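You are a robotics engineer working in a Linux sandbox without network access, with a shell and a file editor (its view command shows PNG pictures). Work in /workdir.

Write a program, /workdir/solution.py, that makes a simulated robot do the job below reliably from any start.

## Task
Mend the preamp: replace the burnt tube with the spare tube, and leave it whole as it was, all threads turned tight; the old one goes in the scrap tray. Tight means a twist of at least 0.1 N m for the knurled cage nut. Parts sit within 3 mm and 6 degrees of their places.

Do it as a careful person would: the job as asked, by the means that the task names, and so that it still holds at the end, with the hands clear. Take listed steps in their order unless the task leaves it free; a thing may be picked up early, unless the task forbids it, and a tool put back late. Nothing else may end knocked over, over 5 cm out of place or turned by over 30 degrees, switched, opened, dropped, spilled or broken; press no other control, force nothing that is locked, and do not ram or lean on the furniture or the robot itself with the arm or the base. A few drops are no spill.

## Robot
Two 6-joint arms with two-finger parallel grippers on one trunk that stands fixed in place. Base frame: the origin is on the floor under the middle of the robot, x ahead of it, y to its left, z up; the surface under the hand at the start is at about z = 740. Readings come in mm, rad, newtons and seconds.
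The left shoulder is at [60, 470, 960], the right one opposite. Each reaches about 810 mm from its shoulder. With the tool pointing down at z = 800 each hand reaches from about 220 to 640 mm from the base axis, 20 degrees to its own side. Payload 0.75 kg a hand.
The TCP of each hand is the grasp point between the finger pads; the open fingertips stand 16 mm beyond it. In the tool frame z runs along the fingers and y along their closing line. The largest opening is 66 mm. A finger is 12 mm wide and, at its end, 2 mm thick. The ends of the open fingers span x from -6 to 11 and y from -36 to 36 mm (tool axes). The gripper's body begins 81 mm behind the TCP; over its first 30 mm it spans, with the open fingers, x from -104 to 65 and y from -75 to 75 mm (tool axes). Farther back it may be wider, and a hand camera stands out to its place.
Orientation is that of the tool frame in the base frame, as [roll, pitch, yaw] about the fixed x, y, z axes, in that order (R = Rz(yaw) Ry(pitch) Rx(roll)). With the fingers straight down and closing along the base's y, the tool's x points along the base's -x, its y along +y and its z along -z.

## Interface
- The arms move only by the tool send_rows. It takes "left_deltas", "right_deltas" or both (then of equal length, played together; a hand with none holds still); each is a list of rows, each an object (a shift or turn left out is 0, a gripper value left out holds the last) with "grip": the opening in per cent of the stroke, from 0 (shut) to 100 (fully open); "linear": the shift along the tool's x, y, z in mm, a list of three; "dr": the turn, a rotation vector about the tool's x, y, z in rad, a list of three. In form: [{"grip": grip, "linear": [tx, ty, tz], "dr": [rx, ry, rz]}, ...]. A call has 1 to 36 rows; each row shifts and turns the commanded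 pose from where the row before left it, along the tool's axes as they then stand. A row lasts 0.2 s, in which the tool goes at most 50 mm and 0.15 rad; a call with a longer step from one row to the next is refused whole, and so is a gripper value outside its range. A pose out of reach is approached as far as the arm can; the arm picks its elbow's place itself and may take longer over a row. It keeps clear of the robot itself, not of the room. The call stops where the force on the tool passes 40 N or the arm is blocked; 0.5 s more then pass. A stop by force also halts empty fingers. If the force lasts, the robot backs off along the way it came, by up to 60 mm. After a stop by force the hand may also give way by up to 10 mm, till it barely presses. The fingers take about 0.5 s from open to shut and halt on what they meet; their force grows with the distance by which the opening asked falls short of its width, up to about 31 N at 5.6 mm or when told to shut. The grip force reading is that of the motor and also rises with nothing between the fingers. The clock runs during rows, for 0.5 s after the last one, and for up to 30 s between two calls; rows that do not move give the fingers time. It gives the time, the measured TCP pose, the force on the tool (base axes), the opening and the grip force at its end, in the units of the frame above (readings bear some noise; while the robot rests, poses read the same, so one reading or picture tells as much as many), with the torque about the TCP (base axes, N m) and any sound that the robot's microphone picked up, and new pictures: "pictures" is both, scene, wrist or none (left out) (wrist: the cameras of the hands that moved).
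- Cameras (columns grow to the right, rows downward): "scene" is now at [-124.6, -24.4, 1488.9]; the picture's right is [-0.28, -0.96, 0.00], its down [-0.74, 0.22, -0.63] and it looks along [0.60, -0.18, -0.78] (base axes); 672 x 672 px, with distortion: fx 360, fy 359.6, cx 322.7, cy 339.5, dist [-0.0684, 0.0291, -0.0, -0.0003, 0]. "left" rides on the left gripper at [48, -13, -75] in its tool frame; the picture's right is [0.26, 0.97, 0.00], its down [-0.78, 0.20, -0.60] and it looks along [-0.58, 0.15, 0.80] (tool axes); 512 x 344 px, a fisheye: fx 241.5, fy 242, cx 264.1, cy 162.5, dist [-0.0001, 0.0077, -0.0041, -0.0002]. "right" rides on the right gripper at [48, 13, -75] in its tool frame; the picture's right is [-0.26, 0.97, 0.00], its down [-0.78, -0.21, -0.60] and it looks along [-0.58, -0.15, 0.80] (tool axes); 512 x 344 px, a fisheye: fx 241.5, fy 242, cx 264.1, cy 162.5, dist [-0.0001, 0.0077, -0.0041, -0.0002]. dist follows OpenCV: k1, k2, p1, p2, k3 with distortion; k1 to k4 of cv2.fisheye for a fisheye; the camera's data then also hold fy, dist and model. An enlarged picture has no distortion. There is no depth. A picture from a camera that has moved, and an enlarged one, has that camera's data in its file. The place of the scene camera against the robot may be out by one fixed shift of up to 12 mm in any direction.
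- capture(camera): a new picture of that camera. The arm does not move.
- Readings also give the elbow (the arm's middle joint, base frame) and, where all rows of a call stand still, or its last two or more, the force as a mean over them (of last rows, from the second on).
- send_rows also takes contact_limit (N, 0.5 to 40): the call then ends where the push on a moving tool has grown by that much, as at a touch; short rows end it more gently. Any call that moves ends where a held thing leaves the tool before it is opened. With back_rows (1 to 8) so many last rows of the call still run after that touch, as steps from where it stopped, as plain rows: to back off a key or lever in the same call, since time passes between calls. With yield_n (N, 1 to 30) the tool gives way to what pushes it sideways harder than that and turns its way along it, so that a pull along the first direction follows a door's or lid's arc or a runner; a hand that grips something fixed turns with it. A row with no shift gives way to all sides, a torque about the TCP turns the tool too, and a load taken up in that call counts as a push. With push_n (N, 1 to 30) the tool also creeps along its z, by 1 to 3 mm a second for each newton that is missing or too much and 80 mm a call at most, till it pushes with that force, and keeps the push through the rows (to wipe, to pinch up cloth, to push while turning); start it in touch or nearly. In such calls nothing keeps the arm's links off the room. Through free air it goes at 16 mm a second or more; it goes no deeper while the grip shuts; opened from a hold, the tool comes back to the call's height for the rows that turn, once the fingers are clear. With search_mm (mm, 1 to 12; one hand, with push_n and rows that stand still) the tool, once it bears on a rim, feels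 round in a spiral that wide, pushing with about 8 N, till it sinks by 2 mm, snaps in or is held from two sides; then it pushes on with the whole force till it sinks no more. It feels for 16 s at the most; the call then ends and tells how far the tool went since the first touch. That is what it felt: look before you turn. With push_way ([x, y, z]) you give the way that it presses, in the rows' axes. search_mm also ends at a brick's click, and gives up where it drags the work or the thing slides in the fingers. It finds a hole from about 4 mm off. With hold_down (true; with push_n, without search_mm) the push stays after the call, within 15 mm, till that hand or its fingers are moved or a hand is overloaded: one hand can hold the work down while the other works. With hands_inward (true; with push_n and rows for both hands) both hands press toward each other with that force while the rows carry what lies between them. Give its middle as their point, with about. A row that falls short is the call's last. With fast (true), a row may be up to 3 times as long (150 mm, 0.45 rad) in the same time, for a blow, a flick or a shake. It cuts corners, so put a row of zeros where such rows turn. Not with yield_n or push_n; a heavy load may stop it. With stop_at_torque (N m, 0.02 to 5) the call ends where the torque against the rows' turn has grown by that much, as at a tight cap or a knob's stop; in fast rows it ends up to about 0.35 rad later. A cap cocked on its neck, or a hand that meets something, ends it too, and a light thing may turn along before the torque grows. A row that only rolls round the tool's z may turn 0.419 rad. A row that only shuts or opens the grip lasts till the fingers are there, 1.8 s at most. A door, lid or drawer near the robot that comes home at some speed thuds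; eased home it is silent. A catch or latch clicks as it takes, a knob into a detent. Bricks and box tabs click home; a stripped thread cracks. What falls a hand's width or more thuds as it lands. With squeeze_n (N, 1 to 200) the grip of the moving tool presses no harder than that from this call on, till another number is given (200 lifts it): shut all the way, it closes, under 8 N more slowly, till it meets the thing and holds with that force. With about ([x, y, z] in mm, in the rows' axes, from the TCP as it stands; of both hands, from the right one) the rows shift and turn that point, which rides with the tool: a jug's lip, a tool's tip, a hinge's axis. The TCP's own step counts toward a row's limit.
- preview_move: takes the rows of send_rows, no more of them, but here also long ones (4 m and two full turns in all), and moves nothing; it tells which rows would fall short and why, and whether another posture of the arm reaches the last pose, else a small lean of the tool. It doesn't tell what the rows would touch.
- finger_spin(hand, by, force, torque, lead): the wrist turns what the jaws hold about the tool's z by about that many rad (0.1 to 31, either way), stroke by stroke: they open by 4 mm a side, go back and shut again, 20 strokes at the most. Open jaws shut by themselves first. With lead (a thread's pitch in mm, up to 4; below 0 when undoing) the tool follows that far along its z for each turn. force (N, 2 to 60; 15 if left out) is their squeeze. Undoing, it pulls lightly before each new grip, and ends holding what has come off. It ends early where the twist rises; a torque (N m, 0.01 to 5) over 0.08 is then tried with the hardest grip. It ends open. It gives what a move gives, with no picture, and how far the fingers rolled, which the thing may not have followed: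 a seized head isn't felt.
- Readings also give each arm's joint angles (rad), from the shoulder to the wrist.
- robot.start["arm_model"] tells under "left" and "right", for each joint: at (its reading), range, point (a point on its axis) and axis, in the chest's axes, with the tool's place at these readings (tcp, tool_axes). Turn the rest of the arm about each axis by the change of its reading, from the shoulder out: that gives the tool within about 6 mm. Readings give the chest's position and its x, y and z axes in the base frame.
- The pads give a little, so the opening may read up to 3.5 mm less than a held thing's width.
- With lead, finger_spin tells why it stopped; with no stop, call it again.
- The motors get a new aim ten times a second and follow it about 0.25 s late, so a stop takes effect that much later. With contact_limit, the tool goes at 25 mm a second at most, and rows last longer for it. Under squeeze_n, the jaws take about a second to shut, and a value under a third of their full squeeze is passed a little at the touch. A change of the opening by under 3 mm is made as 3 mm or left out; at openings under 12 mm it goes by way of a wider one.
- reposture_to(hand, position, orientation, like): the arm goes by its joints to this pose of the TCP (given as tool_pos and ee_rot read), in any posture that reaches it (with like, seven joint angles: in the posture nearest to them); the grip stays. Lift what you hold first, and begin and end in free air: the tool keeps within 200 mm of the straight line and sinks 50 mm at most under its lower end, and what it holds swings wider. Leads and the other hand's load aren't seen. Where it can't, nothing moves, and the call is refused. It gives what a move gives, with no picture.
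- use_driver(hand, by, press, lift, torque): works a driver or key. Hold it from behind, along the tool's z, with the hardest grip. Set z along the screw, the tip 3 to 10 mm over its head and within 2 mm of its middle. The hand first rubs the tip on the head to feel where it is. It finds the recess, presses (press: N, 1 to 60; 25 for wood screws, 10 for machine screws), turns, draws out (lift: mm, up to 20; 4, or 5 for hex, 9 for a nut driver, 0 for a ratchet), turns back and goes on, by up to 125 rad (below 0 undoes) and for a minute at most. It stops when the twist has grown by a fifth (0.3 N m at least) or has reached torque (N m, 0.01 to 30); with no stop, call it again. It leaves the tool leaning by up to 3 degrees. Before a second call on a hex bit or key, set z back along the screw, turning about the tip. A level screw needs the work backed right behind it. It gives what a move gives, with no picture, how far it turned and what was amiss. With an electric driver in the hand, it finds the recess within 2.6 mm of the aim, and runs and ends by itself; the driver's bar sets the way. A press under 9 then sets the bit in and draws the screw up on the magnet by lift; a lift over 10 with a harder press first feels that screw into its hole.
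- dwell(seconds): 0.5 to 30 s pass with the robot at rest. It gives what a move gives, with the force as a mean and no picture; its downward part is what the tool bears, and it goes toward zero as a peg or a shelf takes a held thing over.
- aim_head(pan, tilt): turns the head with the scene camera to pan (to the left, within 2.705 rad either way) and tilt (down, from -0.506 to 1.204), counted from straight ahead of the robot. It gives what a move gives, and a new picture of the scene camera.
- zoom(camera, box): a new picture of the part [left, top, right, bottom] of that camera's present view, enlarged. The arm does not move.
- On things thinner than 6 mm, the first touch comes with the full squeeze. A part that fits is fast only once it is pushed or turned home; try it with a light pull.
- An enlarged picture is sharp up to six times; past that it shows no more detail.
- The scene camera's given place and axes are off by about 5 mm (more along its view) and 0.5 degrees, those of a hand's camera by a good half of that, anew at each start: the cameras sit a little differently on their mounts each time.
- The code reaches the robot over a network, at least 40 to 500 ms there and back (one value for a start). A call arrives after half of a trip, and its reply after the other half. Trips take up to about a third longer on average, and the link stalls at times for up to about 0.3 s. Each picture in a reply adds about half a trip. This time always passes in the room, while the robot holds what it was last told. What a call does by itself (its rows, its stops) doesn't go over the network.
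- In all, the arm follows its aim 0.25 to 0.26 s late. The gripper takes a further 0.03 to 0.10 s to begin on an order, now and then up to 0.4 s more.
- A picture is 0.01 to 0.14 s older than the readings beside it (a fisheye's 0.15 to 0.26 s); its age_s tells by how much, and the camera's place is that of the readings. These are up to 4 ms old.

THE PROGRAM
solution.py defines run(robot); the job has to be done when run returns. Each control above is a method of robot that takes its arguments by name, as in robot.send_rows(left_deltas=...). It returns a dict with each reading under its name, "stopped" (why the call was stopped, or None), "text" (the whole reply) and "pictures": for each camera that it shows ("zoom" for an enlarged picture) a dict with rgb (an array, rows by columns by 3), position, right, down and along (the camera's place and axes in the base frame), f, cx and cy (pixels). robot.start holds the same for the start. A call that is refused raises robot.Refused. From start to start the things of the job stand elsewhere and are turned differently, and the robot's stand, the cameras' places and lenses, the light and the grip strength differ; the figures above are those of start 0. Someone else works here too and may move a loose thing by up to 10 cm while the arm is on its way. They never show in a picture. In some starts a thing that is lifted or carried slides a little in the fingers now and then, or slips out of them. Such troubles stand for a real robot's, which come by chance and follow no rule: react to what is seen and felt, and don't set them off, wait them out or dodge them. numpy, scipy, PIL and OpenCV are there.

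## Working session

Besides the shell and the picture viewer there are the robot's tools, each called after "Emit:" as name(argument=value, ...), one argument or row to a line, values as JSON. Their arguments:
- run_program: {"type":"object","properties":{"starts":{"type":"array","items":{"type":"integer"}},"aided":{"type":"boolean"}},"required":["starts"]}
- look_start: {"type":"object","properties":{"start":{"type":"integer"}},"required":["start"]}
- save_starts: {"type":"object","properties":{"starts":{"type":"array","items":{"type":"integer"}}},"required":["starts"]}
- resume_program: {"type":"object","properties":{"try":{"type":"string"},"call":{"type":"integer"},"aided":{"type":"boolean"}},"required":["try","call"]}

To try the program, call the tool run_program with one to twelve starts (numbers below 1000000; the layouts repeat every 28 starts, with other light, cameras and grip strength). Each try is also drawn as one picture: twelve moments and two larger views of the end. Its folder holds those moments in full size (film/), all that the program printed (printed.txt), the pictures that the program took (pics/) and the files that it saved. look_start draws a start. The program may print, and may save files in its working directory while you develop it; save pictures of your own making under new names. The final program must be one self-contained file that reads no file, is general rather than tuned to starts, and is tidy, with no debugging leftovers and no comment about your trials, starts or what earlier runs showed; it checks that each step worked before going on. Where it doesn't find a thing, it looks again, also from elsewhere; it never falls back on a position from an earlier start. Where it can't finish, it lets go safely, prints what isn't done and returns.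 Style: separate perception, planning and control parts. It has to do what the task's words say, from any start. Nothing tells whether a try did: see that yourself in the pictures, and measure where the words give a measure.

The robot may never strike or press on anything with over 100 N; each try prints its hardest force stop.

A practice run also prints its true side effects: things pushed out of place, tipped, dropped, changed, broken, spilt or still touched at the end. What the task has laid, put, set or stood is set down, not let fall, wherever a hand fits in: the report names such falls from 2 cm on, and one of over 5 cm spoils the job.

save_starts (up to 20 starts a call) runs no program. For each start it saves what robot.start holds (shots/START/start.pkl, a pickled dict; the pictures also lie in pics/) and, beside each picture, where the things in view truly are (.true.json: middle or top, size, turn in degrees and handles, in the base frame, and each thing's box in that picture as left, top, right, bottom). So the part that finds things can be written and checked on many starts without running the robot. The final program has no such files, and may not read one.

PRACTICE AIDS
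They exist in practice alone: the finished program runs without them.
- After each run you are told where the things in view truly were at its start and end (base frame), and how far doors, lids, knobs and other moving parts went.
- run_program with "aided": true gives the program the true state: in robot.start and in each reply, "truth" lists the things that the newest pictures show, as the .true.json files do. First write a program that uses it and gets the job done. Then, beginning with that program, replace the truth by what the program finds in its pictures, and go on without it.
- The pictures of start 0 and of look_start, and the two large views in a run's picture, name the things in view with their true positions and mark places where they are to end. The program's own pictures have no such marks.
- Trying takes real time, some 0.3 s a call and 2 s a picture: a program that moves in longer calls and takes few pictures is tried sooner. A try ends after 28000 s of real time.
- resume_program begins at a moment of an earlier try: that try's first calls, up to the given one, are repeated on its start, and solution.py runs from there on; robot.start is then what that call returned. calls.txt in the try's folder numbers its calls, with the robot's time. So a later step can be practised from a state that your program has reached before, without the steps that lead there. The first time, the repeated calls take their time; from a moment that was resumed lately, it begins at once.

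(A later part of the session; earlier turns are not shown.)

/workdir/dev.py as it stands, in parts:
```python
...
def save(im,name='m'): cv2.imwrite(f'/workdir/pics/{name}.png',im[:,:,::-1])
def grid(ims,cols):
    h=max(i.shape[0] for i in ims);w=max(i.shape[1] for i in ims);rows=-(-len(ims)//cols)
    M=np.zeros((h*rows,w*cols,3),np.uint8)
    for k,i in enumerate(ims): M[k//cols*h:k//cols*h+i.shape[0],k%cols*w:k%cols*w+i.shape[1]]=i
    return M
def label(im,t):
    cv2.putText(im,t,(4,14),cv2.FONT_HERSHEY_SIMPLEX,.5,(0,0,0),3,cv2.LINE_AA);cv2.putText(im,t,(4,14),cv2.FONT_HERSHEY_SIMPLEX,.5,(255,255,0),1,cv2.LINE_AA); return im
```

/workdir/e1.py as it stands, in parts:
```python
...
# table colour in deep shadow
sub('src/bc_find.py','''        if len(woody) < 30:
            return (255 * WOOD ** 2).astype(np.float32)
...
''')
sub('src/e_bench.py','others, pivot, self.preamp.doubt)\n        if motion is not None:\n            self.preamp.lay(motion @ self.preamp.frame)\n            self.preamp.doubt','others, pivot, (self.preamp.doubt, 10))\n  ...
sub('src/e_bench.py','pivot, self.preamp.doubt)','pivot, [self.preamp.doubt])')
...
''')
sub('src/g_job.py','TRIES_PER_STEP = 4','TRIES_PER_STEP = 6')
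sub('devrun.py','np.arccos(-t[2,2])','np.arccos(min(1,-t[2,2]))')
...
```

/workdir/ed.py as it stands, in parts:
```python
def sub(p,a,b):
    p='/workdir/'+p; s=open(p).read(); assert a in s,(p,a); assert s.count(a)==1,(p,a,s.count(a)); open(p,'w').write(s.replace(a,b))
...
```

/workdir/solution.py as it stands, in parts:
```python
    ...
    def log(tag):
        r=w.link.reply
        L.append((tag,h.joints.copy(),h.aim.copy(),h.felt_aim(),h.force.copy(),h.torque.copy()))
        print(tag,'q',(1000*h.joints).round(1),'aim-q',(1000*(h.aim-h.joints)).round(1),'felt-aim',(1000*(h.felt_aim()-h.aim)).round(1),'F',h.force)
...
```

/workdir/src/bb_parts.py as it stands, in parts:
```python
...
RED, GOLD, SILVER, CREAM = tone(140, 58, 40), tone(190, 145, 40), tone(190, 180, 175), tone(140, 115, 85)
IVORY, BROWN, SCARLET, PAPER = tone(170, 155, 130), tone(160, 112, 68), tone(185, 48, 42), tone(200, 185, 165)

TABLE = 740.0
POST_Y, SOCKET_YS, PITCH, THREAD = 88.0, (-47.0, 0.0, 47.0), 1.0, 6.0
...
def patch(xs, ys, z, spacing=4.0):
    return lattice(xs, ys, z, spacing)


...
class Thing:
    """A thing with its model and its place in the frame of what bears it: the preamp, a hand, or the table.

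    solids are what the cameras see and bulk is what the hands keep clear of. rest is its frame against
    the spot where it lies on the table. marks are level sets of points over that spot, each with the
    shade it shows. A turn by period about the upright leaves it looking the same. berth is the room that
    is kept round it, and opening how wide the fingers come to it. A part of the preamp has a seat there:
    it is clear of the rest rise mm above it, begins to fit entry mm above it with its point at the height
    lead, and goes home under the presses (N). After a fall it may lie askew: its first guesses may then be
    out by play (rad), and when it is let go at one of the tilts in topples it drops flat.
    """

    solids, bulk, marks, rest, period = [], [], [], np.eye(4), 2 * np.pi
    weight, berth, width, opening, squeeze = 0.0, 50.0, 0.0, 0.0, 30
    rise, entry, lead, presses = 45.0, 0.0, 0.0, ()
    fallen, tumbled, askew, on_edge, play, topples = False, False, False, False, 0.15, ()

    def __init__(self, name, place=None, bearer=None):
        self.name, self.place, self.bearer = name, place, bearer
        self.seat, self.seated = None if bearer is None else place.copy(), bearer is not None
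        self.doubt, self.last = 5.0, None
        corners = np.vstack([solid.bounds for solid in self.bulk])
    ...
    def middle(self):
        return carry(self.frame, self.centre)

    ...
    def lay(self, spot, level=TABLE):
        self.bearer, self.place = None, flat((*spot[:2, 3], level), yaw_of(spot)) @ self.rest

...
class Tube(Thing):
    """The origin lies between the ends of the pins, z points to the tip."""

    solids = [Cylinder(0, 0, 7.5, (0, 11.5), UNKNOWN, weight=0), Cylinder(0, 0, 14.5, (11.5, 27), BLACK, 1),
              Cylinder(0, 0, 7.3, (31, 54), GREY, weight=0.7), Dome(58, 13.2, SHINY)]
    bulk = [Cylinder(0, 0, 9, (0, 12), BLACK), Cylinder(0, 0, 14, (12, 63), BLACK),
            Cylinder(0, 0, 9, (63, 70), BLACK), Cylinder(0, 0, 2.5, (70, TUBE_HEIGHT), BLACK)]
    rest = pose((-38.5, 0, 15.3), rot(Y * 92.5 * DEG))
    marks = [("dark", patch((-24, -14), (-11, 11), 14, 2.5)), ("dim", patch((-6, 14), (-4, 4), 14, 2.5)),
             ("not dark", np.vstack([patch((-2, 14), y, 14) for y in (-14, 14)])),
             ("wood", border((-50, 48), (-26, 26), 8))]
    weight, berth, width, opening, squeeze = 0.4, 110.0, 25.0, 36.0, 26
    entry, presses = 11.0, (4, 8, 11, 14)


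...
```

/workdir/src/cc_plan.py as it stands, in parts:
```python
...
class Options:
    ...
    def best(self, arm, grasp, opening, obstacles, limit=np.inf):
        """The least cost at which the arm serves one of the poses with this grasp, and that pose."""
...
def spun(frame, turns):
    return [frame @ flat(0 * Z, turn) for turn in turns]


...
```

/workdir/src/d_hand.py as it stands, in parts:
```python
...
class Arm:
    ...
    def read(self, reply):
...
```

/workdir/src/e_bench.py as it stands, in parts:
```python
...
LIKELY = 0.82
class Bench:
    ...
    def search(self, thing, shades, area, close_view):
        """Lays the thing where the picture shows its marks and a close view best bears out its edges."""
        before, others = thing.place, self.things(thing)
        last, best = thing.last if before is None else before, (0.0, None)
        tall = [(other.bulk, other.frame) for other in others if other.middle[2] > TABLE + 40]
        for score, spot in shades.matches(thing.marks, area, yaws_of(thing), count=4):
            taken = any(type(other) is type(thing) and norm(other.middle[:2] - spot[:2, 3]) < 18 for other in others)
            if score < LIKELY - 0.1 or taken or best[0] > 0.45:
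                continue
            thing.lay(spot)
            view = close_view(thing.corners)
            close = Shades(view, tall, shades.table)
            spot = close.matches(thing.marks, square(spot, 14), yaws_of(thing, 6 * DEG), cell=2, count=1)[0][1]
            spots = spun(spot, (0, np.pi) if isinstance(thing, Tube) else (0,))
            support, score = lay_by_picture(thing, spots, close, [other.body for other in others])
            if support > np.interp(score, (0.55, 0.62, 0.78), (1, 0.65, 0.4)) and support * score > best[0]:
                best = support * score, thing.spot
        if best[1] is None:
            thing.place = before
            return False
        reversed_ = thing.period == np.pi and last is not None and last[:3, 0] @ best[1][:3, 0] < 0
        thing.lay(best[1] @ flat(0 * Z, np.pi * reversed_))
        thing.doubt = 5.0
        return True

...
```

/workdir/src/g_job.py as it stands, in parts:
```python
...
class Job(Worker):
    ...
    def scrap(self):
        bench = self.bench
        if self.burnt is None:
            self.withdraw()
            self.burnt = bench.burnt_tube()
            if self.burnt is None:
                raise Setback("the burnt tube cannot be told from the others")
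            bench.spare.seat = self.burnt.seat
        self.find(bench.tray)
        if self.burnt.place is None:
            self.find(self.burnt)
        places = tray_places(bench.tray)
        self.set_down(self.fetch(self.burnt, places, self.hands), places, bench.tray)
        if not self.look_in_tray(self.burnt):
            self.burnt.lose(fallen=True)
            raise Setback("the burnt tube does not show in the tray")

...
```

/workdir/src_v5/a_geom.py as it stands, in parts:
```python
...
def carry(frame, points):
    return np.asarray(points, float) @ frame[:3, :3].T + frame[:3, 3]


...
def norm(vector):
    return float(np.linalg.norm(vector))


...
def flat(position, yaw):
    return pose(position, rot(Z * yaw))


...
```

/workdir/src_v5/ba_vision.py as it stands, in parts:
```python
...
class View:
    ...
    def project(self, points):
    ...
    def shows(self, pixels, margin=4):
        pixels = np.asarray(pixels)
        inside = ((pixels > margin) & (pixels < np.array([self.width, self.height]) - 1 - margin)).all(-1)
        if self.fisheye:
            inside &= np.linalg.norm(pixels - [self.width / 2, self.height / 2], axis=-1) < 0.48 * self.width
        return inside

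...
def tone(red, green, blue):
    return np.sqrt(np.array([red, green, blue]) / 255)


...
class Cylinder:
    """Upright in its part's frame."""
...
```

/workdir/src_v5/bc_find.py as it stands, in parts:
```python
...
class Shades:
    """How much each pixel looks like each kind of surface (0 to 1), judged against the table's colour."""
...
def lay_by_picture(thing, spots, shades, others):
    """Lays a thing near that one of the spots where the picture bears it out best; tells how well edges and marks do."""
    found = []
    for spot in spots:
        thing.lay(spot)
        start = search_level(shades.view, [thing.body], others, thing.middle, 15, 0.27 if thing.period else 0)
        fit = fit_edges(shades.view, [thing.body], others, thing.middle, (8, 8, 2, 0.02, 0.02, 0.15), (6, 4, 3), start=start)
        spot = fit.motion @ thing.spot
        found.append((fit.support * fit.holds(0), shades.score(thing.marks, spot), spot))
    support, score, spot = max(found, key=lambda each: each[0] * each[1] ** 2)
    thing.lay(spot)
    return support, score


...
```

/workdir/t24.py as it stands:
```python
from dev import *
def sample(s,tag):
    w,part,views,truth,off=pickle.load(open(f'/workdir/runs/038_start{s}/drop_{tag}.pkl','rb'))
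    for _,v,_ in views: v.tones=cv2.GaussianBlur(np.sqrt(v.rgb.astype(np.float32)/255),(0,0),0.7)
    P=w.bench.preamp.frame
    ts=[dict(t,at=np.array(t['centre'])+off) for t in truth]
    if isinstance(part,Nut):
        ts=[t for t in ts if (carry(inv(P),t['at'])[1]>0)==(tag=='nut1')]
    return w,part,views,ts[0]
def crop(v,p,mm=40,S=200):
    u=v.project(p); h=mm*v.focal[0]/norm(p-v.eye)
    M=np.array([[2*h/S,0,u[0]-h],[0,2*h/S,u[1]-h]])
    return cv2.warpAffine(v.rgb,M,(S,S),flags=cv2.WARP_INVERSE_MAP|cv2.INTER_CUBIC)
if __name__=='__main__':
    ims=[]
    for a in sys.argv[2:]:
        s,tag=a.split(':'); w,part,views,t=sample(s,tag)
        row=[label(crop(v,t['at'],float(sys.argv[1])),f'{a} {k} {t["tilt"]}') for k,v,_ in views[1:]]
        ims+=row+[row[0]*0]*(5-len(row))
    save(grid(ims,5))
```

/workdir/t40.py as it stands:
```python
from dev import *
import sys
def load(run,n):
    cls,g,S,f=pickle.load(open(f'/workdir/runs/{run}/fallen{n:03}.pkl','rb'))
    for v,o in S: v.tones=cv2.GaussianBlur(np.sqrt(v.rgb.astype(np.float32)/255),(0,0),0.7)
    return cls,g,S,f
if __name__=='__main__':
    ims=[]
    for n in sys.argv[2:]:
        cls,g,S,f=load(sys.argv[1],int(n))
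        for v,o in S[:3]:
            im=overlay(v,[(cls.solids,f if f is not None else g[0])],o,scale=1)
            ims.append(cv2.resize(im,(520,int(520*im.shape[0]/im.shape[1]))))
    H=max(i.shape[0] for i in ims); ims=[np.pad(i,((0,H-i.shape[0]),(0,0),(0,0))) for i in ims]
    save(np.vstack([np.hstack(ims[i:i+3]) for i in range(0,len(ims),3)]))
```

View /workdir/pics/m.png

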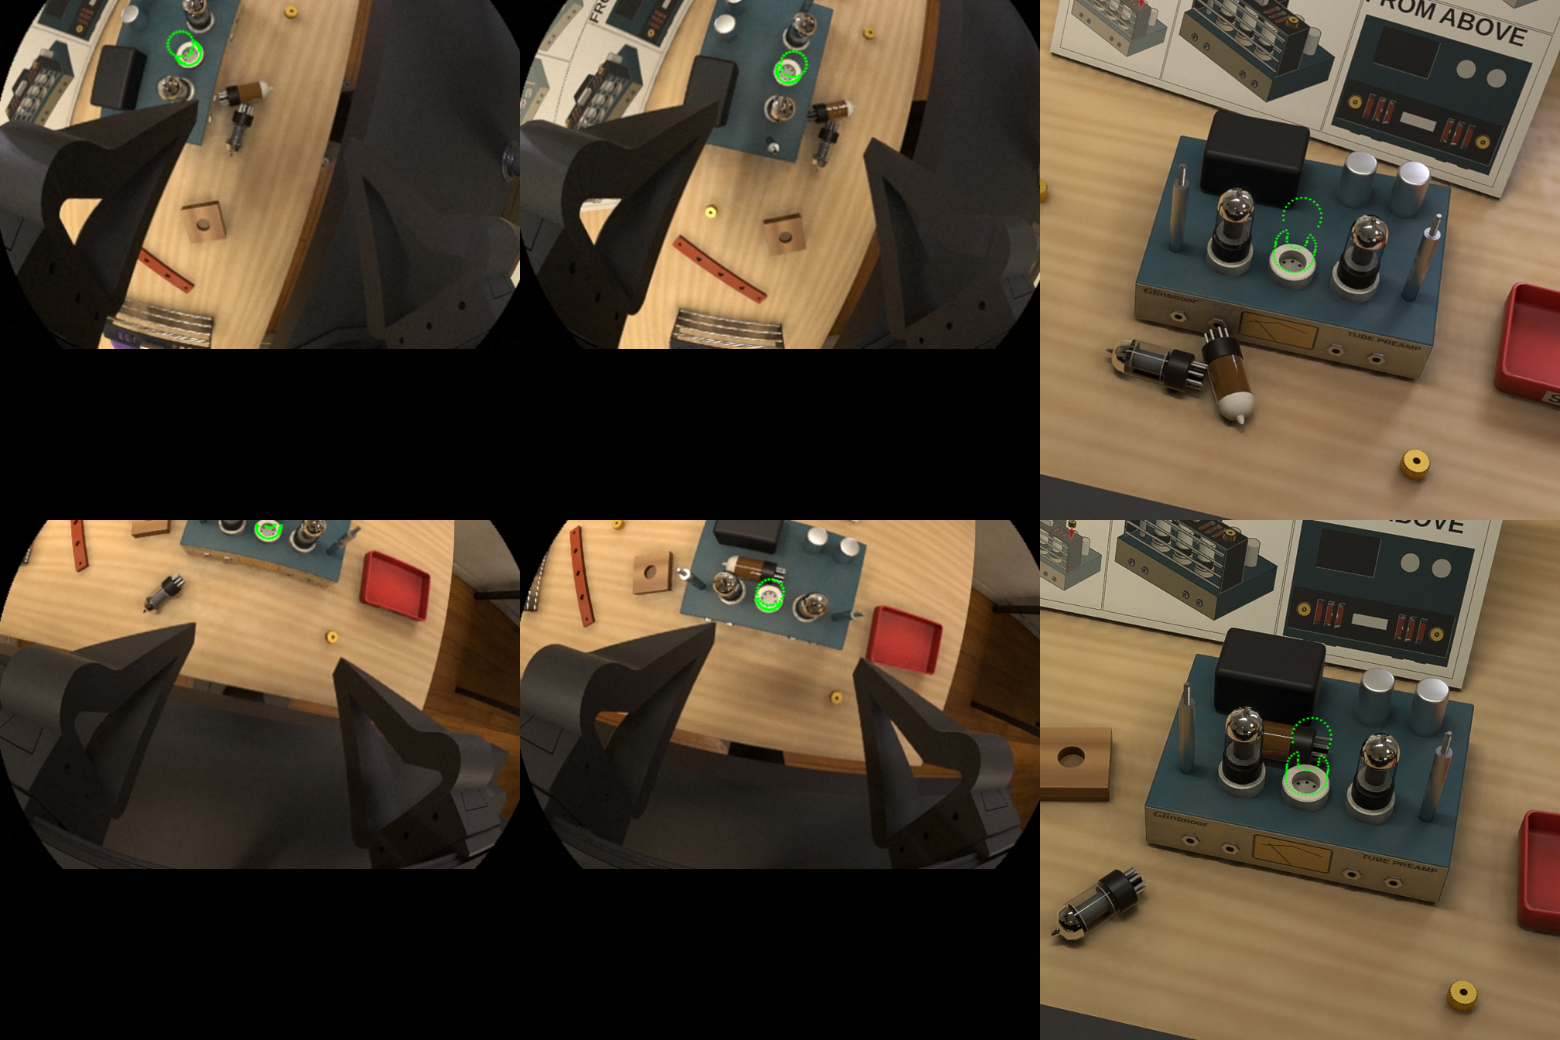

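```bash
cd /workdir; for f in $(ls runs/0[2-4]*/log.txt runs/0[2-3]*/printed.txt 2>/dev/null); do grep -H "held thing left" $f | head -3 | cut -c1-90; done | sed 's/send_rows: stopped in//' ; for f in runs/0[3-4]*/log.txt; do grep -H "slipped out" $f | cut -c1-150; done; ls runs | wc -l; ls -d runs/03[45]* runs/044* | wc -l
```

```text
runs/021_start2/printed.txt:   #56  row 6 (right hand): the held thin
runs/033_start2/printed.txt:   #95  row 3 (right hand): the held thin
runs/033_start2/printed.txt:   #177  row 12 (left hand): the held thi
runs/034_start13/printed.txt:   #179  row 9 (left hand): the held thi
runs/034_start31/printed.txt:   #185  row 6 (left hand): the held thi
runs/034_start34/printed.txt:   #383  row 3 (left hand): the held thi
runs/035_start39/log.txt:   #186  row 7 (left hand): the held thing l
runs/035_start39/log.txt:   #410  row 7 (left hand): the held thing l
runs/035_start40/log.txt:   #319  row 6 (left hand): the held thing l
runs/038_start61/log.txt:   #95  row 1 (right hand): the held thing l
runs/038_start65/log.txt:   #236  row 6 (left hand): the held thing l
runs/044_start84/log.txt:   #457  row 5 (left hand): the held thing l
runs/035_start39/log.txt:Setback while trying to take the cage off: the cage has slipped out of the fingers.
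runs/035_start39/log.txt:Setback while trying to screw the left nut tight: the left nut has slipped out of the fingers.
runs/035_start40/log.txt:Setback while trying to fit the clamp bar: the clamp bar has slipped out of the fingers.
runs/038_start61/log.txt:    raise Setback(f"the {name} has slipped out of the fingers")
runs/038_start61/log.txt:dev.Setback: the right nut has slipped out of the fingers
runs/038_start65/log.txt:    raise Setback(f"the {name} has slipped out of the fingers")
runs/038_start65/log.txt:dev.Setback: the cage has slipped out of the fingers
runs/044_start84/log.txt:Setback while trying to fit the cage: the cage has slipped out of the fingers.
94
34
```

```bash
cd /workdir; grep -hE "matches|find_in_tray" runs/044_start*/log.txt | cut -c1-150 | head -30; cat > t42.py <<'EOF'
from t40 import *
import t24
cls,g,S,f=load('044_start91',279); v=S[-1][0]
ims=[t24.crop(v,np.array([325,-5,754.]),60,500)]
for r in ('044_start90','044_start93','044_start84','044_start92'):
    L=open(f'runs/{r}/log.txt').read().split('===== scrap')[1].split('=====')[0]
    n=[l.split()[0][4:] for l in L.split('\n') if ' fitted ' in l][-1]
    ims.append(cv2.resize(cv2.imread(f'runs/{r}/fit{int(n):03}.jpg')[:,:,::-1],(500,500)))
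v,r=pickle.load(open(glob.glob('runs/044_start90/tray*.pkl')[0],'rb')); ims.append(t24.crop(v,r[0][1][:3,3],80,500))
save(grid(ims,3))
EOF
python t42.py
```

```text
  #335 t516 matches 0.92
  #335 t516 find_in_tray True [-34. -20.  18.] [tube: est-true [ 28.9 -17.5  -0.4] tilt 92.5/93 yaw -9.0/34.0 true [419.0, -141.0, 758.0]]
  #341 t597 matches 0.90
  #341 t597 find_in_tray True [32. 15. 18.] [tube: est-true [-15.2  29.9  -0.4] tilt 92.5/92 yaw 171.0/-10.0 true [468.0, -253.0, 758.0]]
  #245 t427 matches 0.92
  #245 t427 find_in_tray True [10.  4. 18.] [tube: est-true [-2.7  2.5 -0.4] tilt 92.5/93 yaw -99.0/-164.0 true [451.0, -166.0, 758.0]]
  #378 t651 matches 0.87
  #378 t651 find_in_tray True [ 9. 13. 18.] 
  #320 t541 matches 0.94
  #320 t541 find_in_tray True [-4. -5. 18.] 
  #278 t446 matches 0.98
  #278 t446 find_in_tray True [13.  1. 18.] [tube: est-true [-0.2  3.5 -0.4] tilt 92.5/93 yaw -81.0/-151.0 true [381.0, -170.0, 758.0]]
  #440 t626 matches 0.98
  #440 t626 find_in_tray True [ 22. -23.  18.] [tube: est-true [  -9.  -231.4  -46.4] tilt 92.5/91 yaw 9.0/-4.0 true [437.0, 88.0, 804.0]]
  #246 t410 matches 0.97
  #246 t410 find_in_tray True [ 14. -11.  18.] [tube: est-true [ 5.9  4.7 -0.4] tilt 92.5/93 yaw -99.0/-6.0 true [436.0, -232.0, 758.0]]
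  #344 t582 matches 0.99
  #344 t582 find_in_tray True [11. 19. 18.] [tube: est-true [  67.1 -170.6    3.6] tilt 92.5/93 yaw -171.0/92.0 true [327.0, -13.0, 754.0]]
  #396 t701 matches 0.91
  #396 t701 find_in_tray True [16.  2. 18.] 
  #275 t418 matches 0.90
  #275 t418 find_in_tray True [-6.  3. 18.] [tube: est-true [-5.6  2.1 -0.4] tilt 92.5/93 yaw 108.0/-174.0 true [398.0, -115.0, 758.0]]
```

View /workdir/pics/m.png

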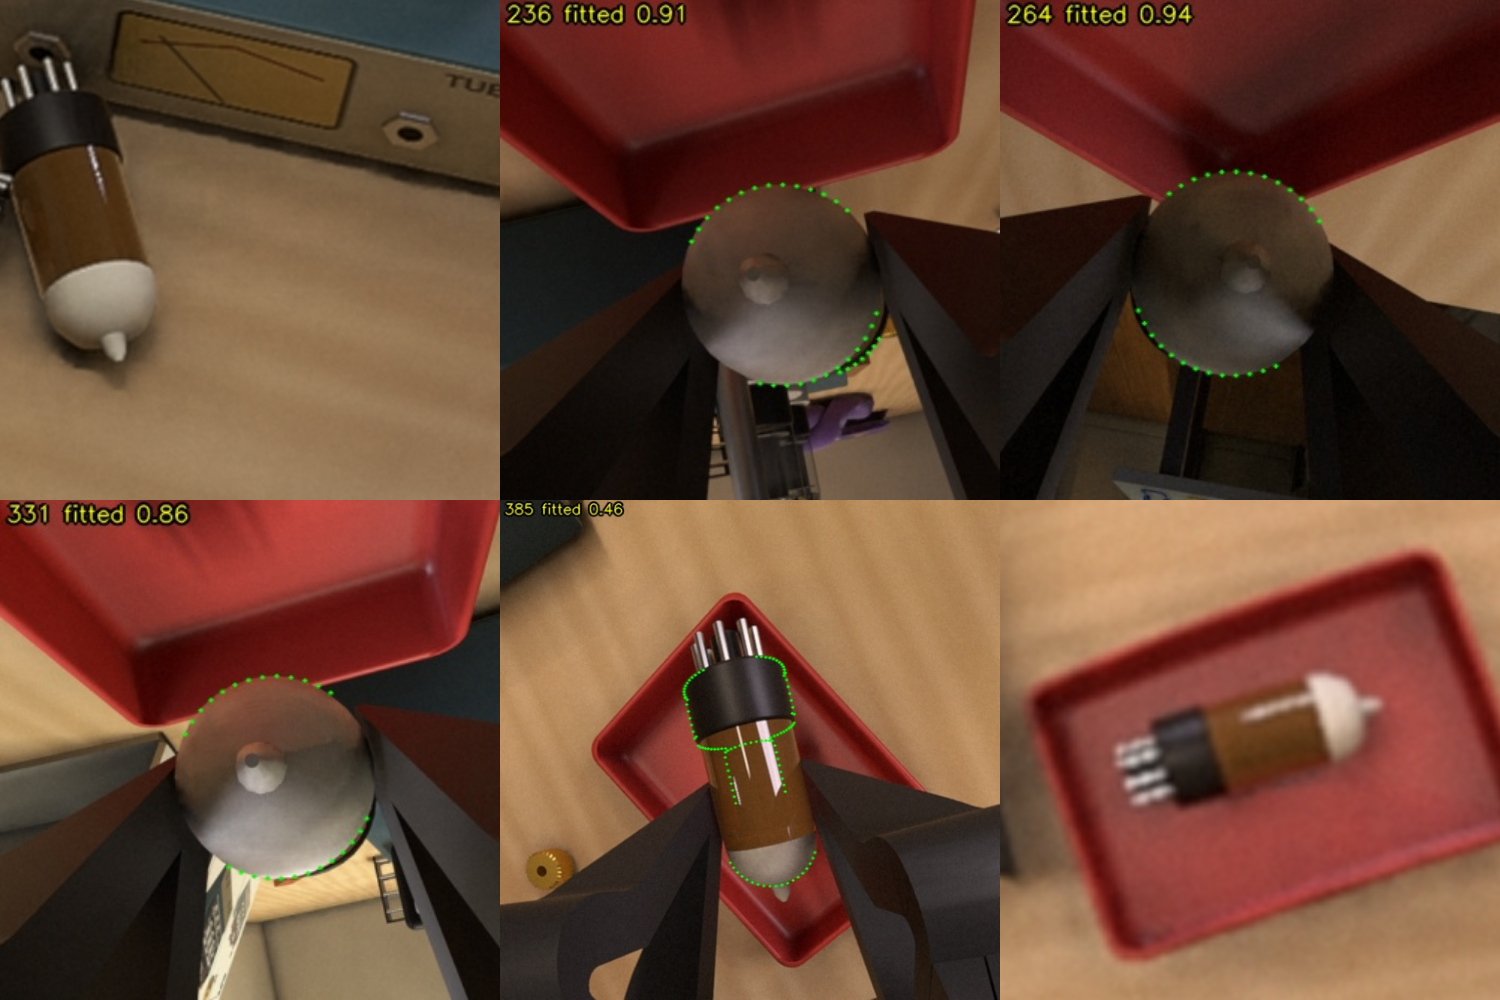

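```bash
cd /workdir; cp -r src src_v6; cat ed.py; cat > p1.py <<'EOF'
from ed import *
sub('bb_parts.py','''    shade it shows. A turn by period about the upright leaves it looking the same. berth is the room that
    is kept round it, and opening how wide the fingers come to it. A part of the preamp has a seat there:
    it is clear of the rest rise mm above it, begins to fit entry mm above it with its point at the height
    lead, and goes home under the presses (N). After a fall it may lie askew: its first guesses may then be
    out by play (rad), and when it is let go at one of the tilts in topples it drops flat.
    """

    solids, bulk, marks, rest, period = [], [], [], np.eye(4), 2 * np.pi
''','''    shade it shows. A turn by period about the upright leaves it looking the same, and each of its reversals
    much the same. berth is the room that is kept round it, and opening how wide the fingers come to it.

    A part of the preamp has a seat there: it is clear of the rest rise mm above it, begins to fit entry mm
    above it with its point at the height lead, and goes home under the presses (N). After a fall it may lie
    askew: its first guesses may then be out by play (rad), and when it is let go at one of the tilts in
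    topples it drops flat.
    """

    solids, bulk, marks, rest, period, reversals = [], [], [], np.eye(4), 2 * np.pi, ()
''')
sub('bb_parts.py','''    weight, berth, width, opening, squeeze = 0.4, 110.0, 25.0, 36.0, 26
    entry, presses = 11.0, (4, 8, 11, 14)
''','''    reversals = flat(0 * X, np.pi), flat(-38.5 * X, np.pi)
    weight, berth, width, opening, squeeze = 0.4, 110.0, 25.0, 36.0, 26
    entry, presses = 11.0, (4, 8, 11, 14)

    def see_as_burnt(self):
        """A burnt tube's glass is brown and its dome white."""
        self.name = "burnt tube"
        self.solids = [*Tube.solids[:2], Cylinder(0, 0, 13, (27, 59), AMBER), Tube.solids[3]]
        self.marks = [Tube.marks[0], ("gold", patch((-6, 14), (-8, 8), 14, 2.5)),
                      ("pale", patch((25, 30), (-5, 5), 16, 2.5)), Tube.marks[3]]
''')
sub('bb_parts.py','''IVORY, BROWN, SCARLET, PAPER = tone(170, 155, 130), tone(160, 112, 68), tone(185, 48, 42), tone(200, 185, 165)
''','''IVORY, BROWN, SCARLET, PAPER = tone(170, 155, 130), tone(160, 112, 68), tone(185, 48, 42), tone(200, 185, 165)
AMBER = tone(135, 85, 35)
''')
sub('bc_find.py','''    found = []
    for spot in spots:
        thing.lay(spot)
''','''    found = []
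    for spot in [*spots, *(spots[0] @ reversal for reversal in thing.reversals)]:
        thing.lay(spot)
''')
sub('e_bench.py','''            taken = any(type(other) is type(thing) and norm(other.middle[:2] - spot[:2, 3]) < 18 for other in others)
            if score < LIKELY - 0.1 or taken or best[0] > 0.45:
                continue
''','''            if score < LIKELY - 0.1 or taken(spot) or best[0] > 0.45:
                continue
''')
sub('e_bench.py','''        tall = [(other.bulk, other.frame) for other in others if other.middle[2] > TABLE + 40]
        for score''','''        tall = [(other.bulk, other.frame) for other in others if other.middle[2] > TABLE + 40]

        def taken(spot):
            return any(type(other) is type(thing) and norm(other.middle[:2] - spot[:2, 3]) < 18 for other in others)

        for score''')
sub('e_bench.py','''            spots = spun(spot, (0, np.pi) if isinstance(thing, Tube) else (0,))
            support, score = lay_by_picture(thing, spots, close, [other.body for other in others])
            if support > np.interp(score, (0.55, 0.62, 0.78), (1, 0.65, 0.4)) and support * score > best[0]:
''','''            support, score = lay_by_picture(thing, [spot], close, [other.body for other in others])
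            borne_out = support > np.interp(score, (0.55, 0.62, 0.78), (1, 0.65, 0.4))
            if borne_out and support * score > best[0] and not taken(thing.spot):
''')
sub('g_job.py','''            bench.spare.seat = self.burnt.seat
''','''            self.burnt.see_as_burnt()
            bench.spare.seat = self.burnt.seat
''')
EOF
python p1.py; cat > t43.py <<'EOF'
# spare: hypotheses in scene zoom and first hand view
from dev import *
import re
from multiprocessing import Pool
def one(d):
    L=open(d+'/log.txt').read().split('\n'); out=[]
    w=pickle.load(open(sorted(glob.glob(d+'/ck_*.pkl'))[1],'rb')); off=w[2]; b=w[1].bench
    ls=[l for l in L if 'search spare tube True' in l and 'est-true' in l][:1]+[l for l in L if 'locate True [spare' in l][:1]
    for l in ls:
        n=int(re.search(r'#(\d+)',l).group(1)); true=np.array(eval(l.split('true ')[-1][:-1]))+off
        v,bodies,others,pivot,spread=pickle.load(open(f'{d}/fit{n:03}.pkl','rb')); v.tones=cv2.GaussianBlur(np.sqrt(v.rgb.astype(np.float32)/255),(0,0),0.7)
        t=Tube('t'); t.place=b.spare.place.copy(); yaw=float(re.search(r'yaw (-?[\d.]+)/',l).group(1))*DEG
        if 'start88' in d: yaw+=np.pi
        spot=flat((*true[:2],TABLE),yaw); sh=Shades(v,[]); row=[]
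        rv=Tube.reversals; t.reversals=()
        for m in (np.eye(4),*rv):
            s,c=lay_by_picture(t,[spot@m],sh,others); row.append(f'{s:.2f} {c:.2f} ={s*c*c:.2f} d{norm(t.middle[:2]-true[:2]):.0f}')
        out.append(f'{d[5:]} {n:3} '+' | '.join(row))
    return out
if __name__=='__main__':
    for o in Pool(2).map(one,sorted(glob.glob('runs/035_*')+glob.glob('runs/044_*'))): print(*o,sep='\n')
EOF
python t43.py
```

```text
def sub(p,a,b):
    p='/workdir/'+p; s=open(p).read(); assert a in s,(p,a); assert s.count(a)==1,(p,a,s.count(a)); open(p,'w').write(s.replace(a,b))
def between(p,a,b,new):
    p='/workdir/'+p; s=open(p).read(); i=s.index(a); j=s.index(b,i) if b else len(s); open(p,'w').write(s[:i]+new+s[j:])Traceback (most recent call last):
  File "/workdir/p1.py", line 2, in <module>
    sub('bb_parts.py','''    shade it shows. A turn by period about the upright leaves it looking the same. berth is the room that
    ~~~^^^^^^^^^^^^^^^^^^^^^^^^^^^^^^^^^^^^^^^^^^^^^^^^^^^^^^^^^^^^^^^^^^^^^^^^^^^^^^^^^^^^^^^^^^^^^^^^^^^^^^^^^^^^^^^^^^^^^^^^^^^
        is kept round it, and opening how wide the fingers come to it. A part of the preamp has a seat there:
        ^^^^^^^^^^^^^^^^^^^^^^^^^^^^^^^^^^^^^^^^^^^^^^^^^^^^^^^^^^^^^^^^^^^^^^^^^^^^^^^^^^^^^^^^^^^^^^^^^^^^^
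    ...<15 lines>...
        solids, bulk, marks, rest, period, reversals = [], [], [], np.eye(4), 2 * np.pi, ()
        ^^^^^^^^^^^^^^^^^^^^^^^^^^^^^^^^^^^^^^^^^^^^^^^^^^^^^^^^^^^^^^^^^^^^^^^^^^^^^^^^^^^
    ''')
    ^^^^
  File "/workdir/ed.py", line 2, in sub
    p='/workdir/'+p; s=open(p).read(); assert a in s,(p,a); assert s.count(a)==1,(p,a,s.count(a)); open(p,'w').write(s.replace(a,b))
                       ~~~~^^^
FileNotFoundError: [Errno 2] No such file or directory: '/workdir/bb_parts.py'
multiprocessing.pool.RemoteTraceback: 
"""
Traceback (most recent call last):
  File "/workdir/t43.py", line 15, in one
    rv=Tube.reversals; t.reversals=()
       ^^^^^^^^^^^^^^
AttributeError: type object 'Tube' has no attribute 'reversals'
"""

The above exception was the direct cause of the following exception:

Traceback (most recent call last):
  File "/workdir/t43.py", line 21, in <module>
    for o in Pool(2).map(one,sorted(glob.glob('runs/035_*')+glob.glob('runs/044_*'))): print(*o,sep='\n')
             ~~~~~~~~~~~^^^^^^^^^^^^^^^^^^^^^^^^^^^^^^^^^^^^^^^^^^^^^^^^^^^^^^^^^^^^^
AttributeError: type object 'Tube' has no attribute 'reversals'
```

```bash
cd /workdir; cat > ed.py <<'EOF'
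import os
def path(p): return '/workdir/'+p if os.path.exists('/workdir/'+p) else '/workdir/src/'+p
def sub(p,a,b):
    p=path(p); s=open(p).read(); assert a in s,(p,a); assert s.count(a)==1,(p,a,s.count(a)); open(p,'w').write(s.replace(a,b))
def between(p,a,b,new):
    p=path(p); s=open(p).read(); i=s.index(a); j=s.index(b,i) if b else len(s); open(p,'w').write(s[:i]+new+s[j:])
EOF
python p1.py && python t43.py
```

```text
035_start0  60 0.57 0.86 =0.42 d2 | 0.34 0.67 =0.15 d16 | 0.57 0.75 =0.32 d38
035_start0 264 0.33 0.77 =0.20 d5 | 0.29 0.45 =0.06 d7 | 0.48 0.59 =0.16 d38
035_start11  16 0.00 0.60 =0.00 d0 | 0.00 0.60 =0.00 d0 | 0.00 0.60 =0.00 d38
035_start11 257 0.39 0.88 =0.30 d4 | 0.22 0.73 =0.12 d5 | 0.56 0.69 =0.26 d39
035_start2  13 0.67 0.81 =0.44 d2 | 0.43 0.80 =0.28 d2 | 0.46 0.70 =0.22 d38
035_start2 281 0.63 0.78 =0.38 d3 | 0.35 0.66 =0.15 d8 | 0.58 0.80 =0.38 d37
035_start35  14 0.55 0.87 =0.42 d5 | 0.36 0.70 =0.17 d8 | 0.40 0.70 =0.20 d38
035_start35 249 0.61 0.73 =0.33 d3 | 0.32 0.72 =0.16 d12 | 0.57 0.74 =0.31 d42
035_start37  16 0.61 0.79 =0.38 d1 | 0.42 0.60 =0.15 d8 | 0.61 0.67 =0.28 d38
035_start37 266 0.71 0.75 =0.40 d4 | 0.38 0.65 =0.16 d13 | 0.63 0.84 =0.45 d36
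035_start38  13 0.76 0.92 =0.64 d3 | 0.27 0.92 =0.23 d4 | 0.55 0.85 =0.40 d36
035_start38 268 0.72 0.80 =0.47 d3 | 0.34 0.70 =0.17 d7 | 0.59 0.86 =0.43 d36
035_start39  16 0.00 0.60 =0.00 d0 | 0.00 0.60 =0.00 d0 | 0.00 0.60 =0.00 d38
035_start39 270 0.49 0.87 =0.37 d1 | 0.21 0.76 =0.12 d4 | 0.55 0.72 =0.29 d39
035_start40  13 0.65 0.83 =0.45 d0 | 0.45 0.74 =0.25 d8 | 0.48 0.68 =0.22 d38
035_start40 260 0.37 0.92 =0.31 d6 | 0.18 0.75 =0.10 d4 | 0.50 0.70 =0.24 d40
035_start41  93 0.50 0.96 =0.46 d6 | 0.33 0.73 =0.18 d2 | 0.23 0.82 =0.15 d31
035_start41 318 0.70 0.83 =0.48 d2 | 0.36 0.78 =0.22 d7 | 0.58 0.86 =0.43 d37
035_start8  13 0.61 0.93 =0.53 d0 | 0.35 0.66 =0.15 d9 | 0.44 0.71 =0.22 d38
035_start8 265 0.61 0.81 =0.40 d2 | 0.32 0.71 =0.16 d5 | 0.58 0.73 =0.31 d38
044_start68  14 0.65 0.84 =0.45 d0 | 0.47 0.72 =0.25 d8 | 0.51 0.68 =0.24 d38
044_start69  13 0.75 0.78 =0.46 d2 | 0.39 0.81 =0.26 d7 | 0.59 0.76 =0.34 d37
044_start69 342 0.71 0.83 =0.49 d3 | 0.34 0.73 =0.18 d7 | 0.60 0.83 =0.41 d37
044_start84  60 0.64 0.83 =0.44 d1 | 0.36 0.66 =0.15 d9 | 0.56 0.69 =0.27 d39
044_start84 347 0.60 0.81 =0.40 d3 | 0.34 0.82 =0.22 d2 | 0.61 0.73 =0.32 d37
044_start85  13 0.57 0.92 =0.48 d1 | 0.49 0.70 =0.24 d8 | 0.46 0.62 =0.17 d39
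044_start85 251 0.67 0.82 =0.46 d1 | 0.23 0.77 =0.14 d6 | 0.53 0.67 =0.24 d40
044_start86  46 0.68 0.84 =0.48 d1 | 0.46 0.74 =0.25 d8 | 0.49 0.72 =0.25 d38
044_start87  13 0.75 0.85 =0.53 d1 | 0.36 0.58 =0.12 d7 | 0.34 0.68 =0.16 d38
044_start88  13 0.80 0.85 =0.58 d2 | 0.42 0.85 =0.30 d2 | 0.60 0.78 =0.37 d38
044_start88 284 0.76 0.86 =0.57 d0 | 0.31 0.68 =0.15 d5 | 0.43 0.81 =0.29 d37
044_start89  13 0.58 0.83 =0.40 d1 | 0.40 0.67 =0.18 d8 | 0.42 0.67 =0.19 d38
044_start90  13 0.43 0.79 =0.27 d1 | 0.32 0.67 =0.15 d7 | 0.45 0.67 =0.21 d38
044_start90 252 0.57 0.83 =0.39 d5 | 0.27 0.78 =0.17 d7 | 0.58 0.70 =0.28 d39
044_start91  16 0.51 0.85 =0.37 d5 | 0.32 0.72 =0.17 d7 | 0.42 0.69 =0.20 d37
044_start92  13 0.67 0.92 =0.57 d1 | 0.35 0.71 =0.18 d6 | 0.44 0.70 =0.21 d38
044_start93  13 0.57 0.78 =0.35 d0 | 0.39 0.60 =0.14 d8 | 0.60 0.65 =0.25 d38
044_start93 282 0.69 0.73 =0.37 d4 | 0.41 0.72 =0.21 d22 | 0.63 0.79 =0.39 d36
```

```bash
cd /workdir; cat > t44.py <<'EOF'
from dev import *
import re
def cases():
  for d in sorted(glob.glob('runs/035_*')+glob.glob('runs/044_*')):
    L=open(d+'/log.txt').read().split('\n')
    off=pickle.load(open(sorted(glob.glob(d+'/ck_*.pkl'))[1],'rb'))[2]
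    ls=[l for l in L if 'search spare tube True' in l and 'est-true' in l][:1]+[l for l in L if 'locate True [spare' in l][:2]
    for l in ls:
        n=int(re.search(r'#(\d+)',l).group(1)); true=np.array(eval(l.split('true ')[-1][:-1]))+off
        v,bodies,others,pivot,spread=pickle.load(open(f'{d}/fit{n:03}.pkl','rb')); v.tones=cv2.GaussianBlur(np.sqrt(v.rgb.astype(np.float32)/255),(0,0),0.7)
        yaw=float(re.search(r'yaw (-?[\d.]+)/',l).group(1))*DEG; e=np.array([float(x) for x in re.search(r'est-true \[([^\]]*)\]',l).group(1).split()])
        spot=flat((*(true+e)[:2],TABLE),yaw)
        if 'start88' in d: spot=spot@Tube.reversals[1]
        if v.shows(v.project(spot[:3,3])): yield f'{d[14:]}:{n}',v,spot,others
if __name__=='__main__':
  import t24
  ims=[]
  for tag,v,spot,others in cases():
    if tag not in sys.argv[1:]: continue
    sh=Shades(v); p=carry(spot,(-15,0,14))
    for k in (None,'wood','dim','dark'):
        u=copy.copy(v)
        if k: u.rgb=np.repeat((255*sh.maps[k])[...,None],3,2).astype(np.uint8)
        ims.append(label(t24.crop(u,p,65,195),k or tag))
  save(grid(ims,8))
EOF
python t44.py 0:264 2:281 37:266 93:282 35:249 38:268 88:284 88:13 93:13 90:13 0:60 38:13
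```

```text
(no output)
```

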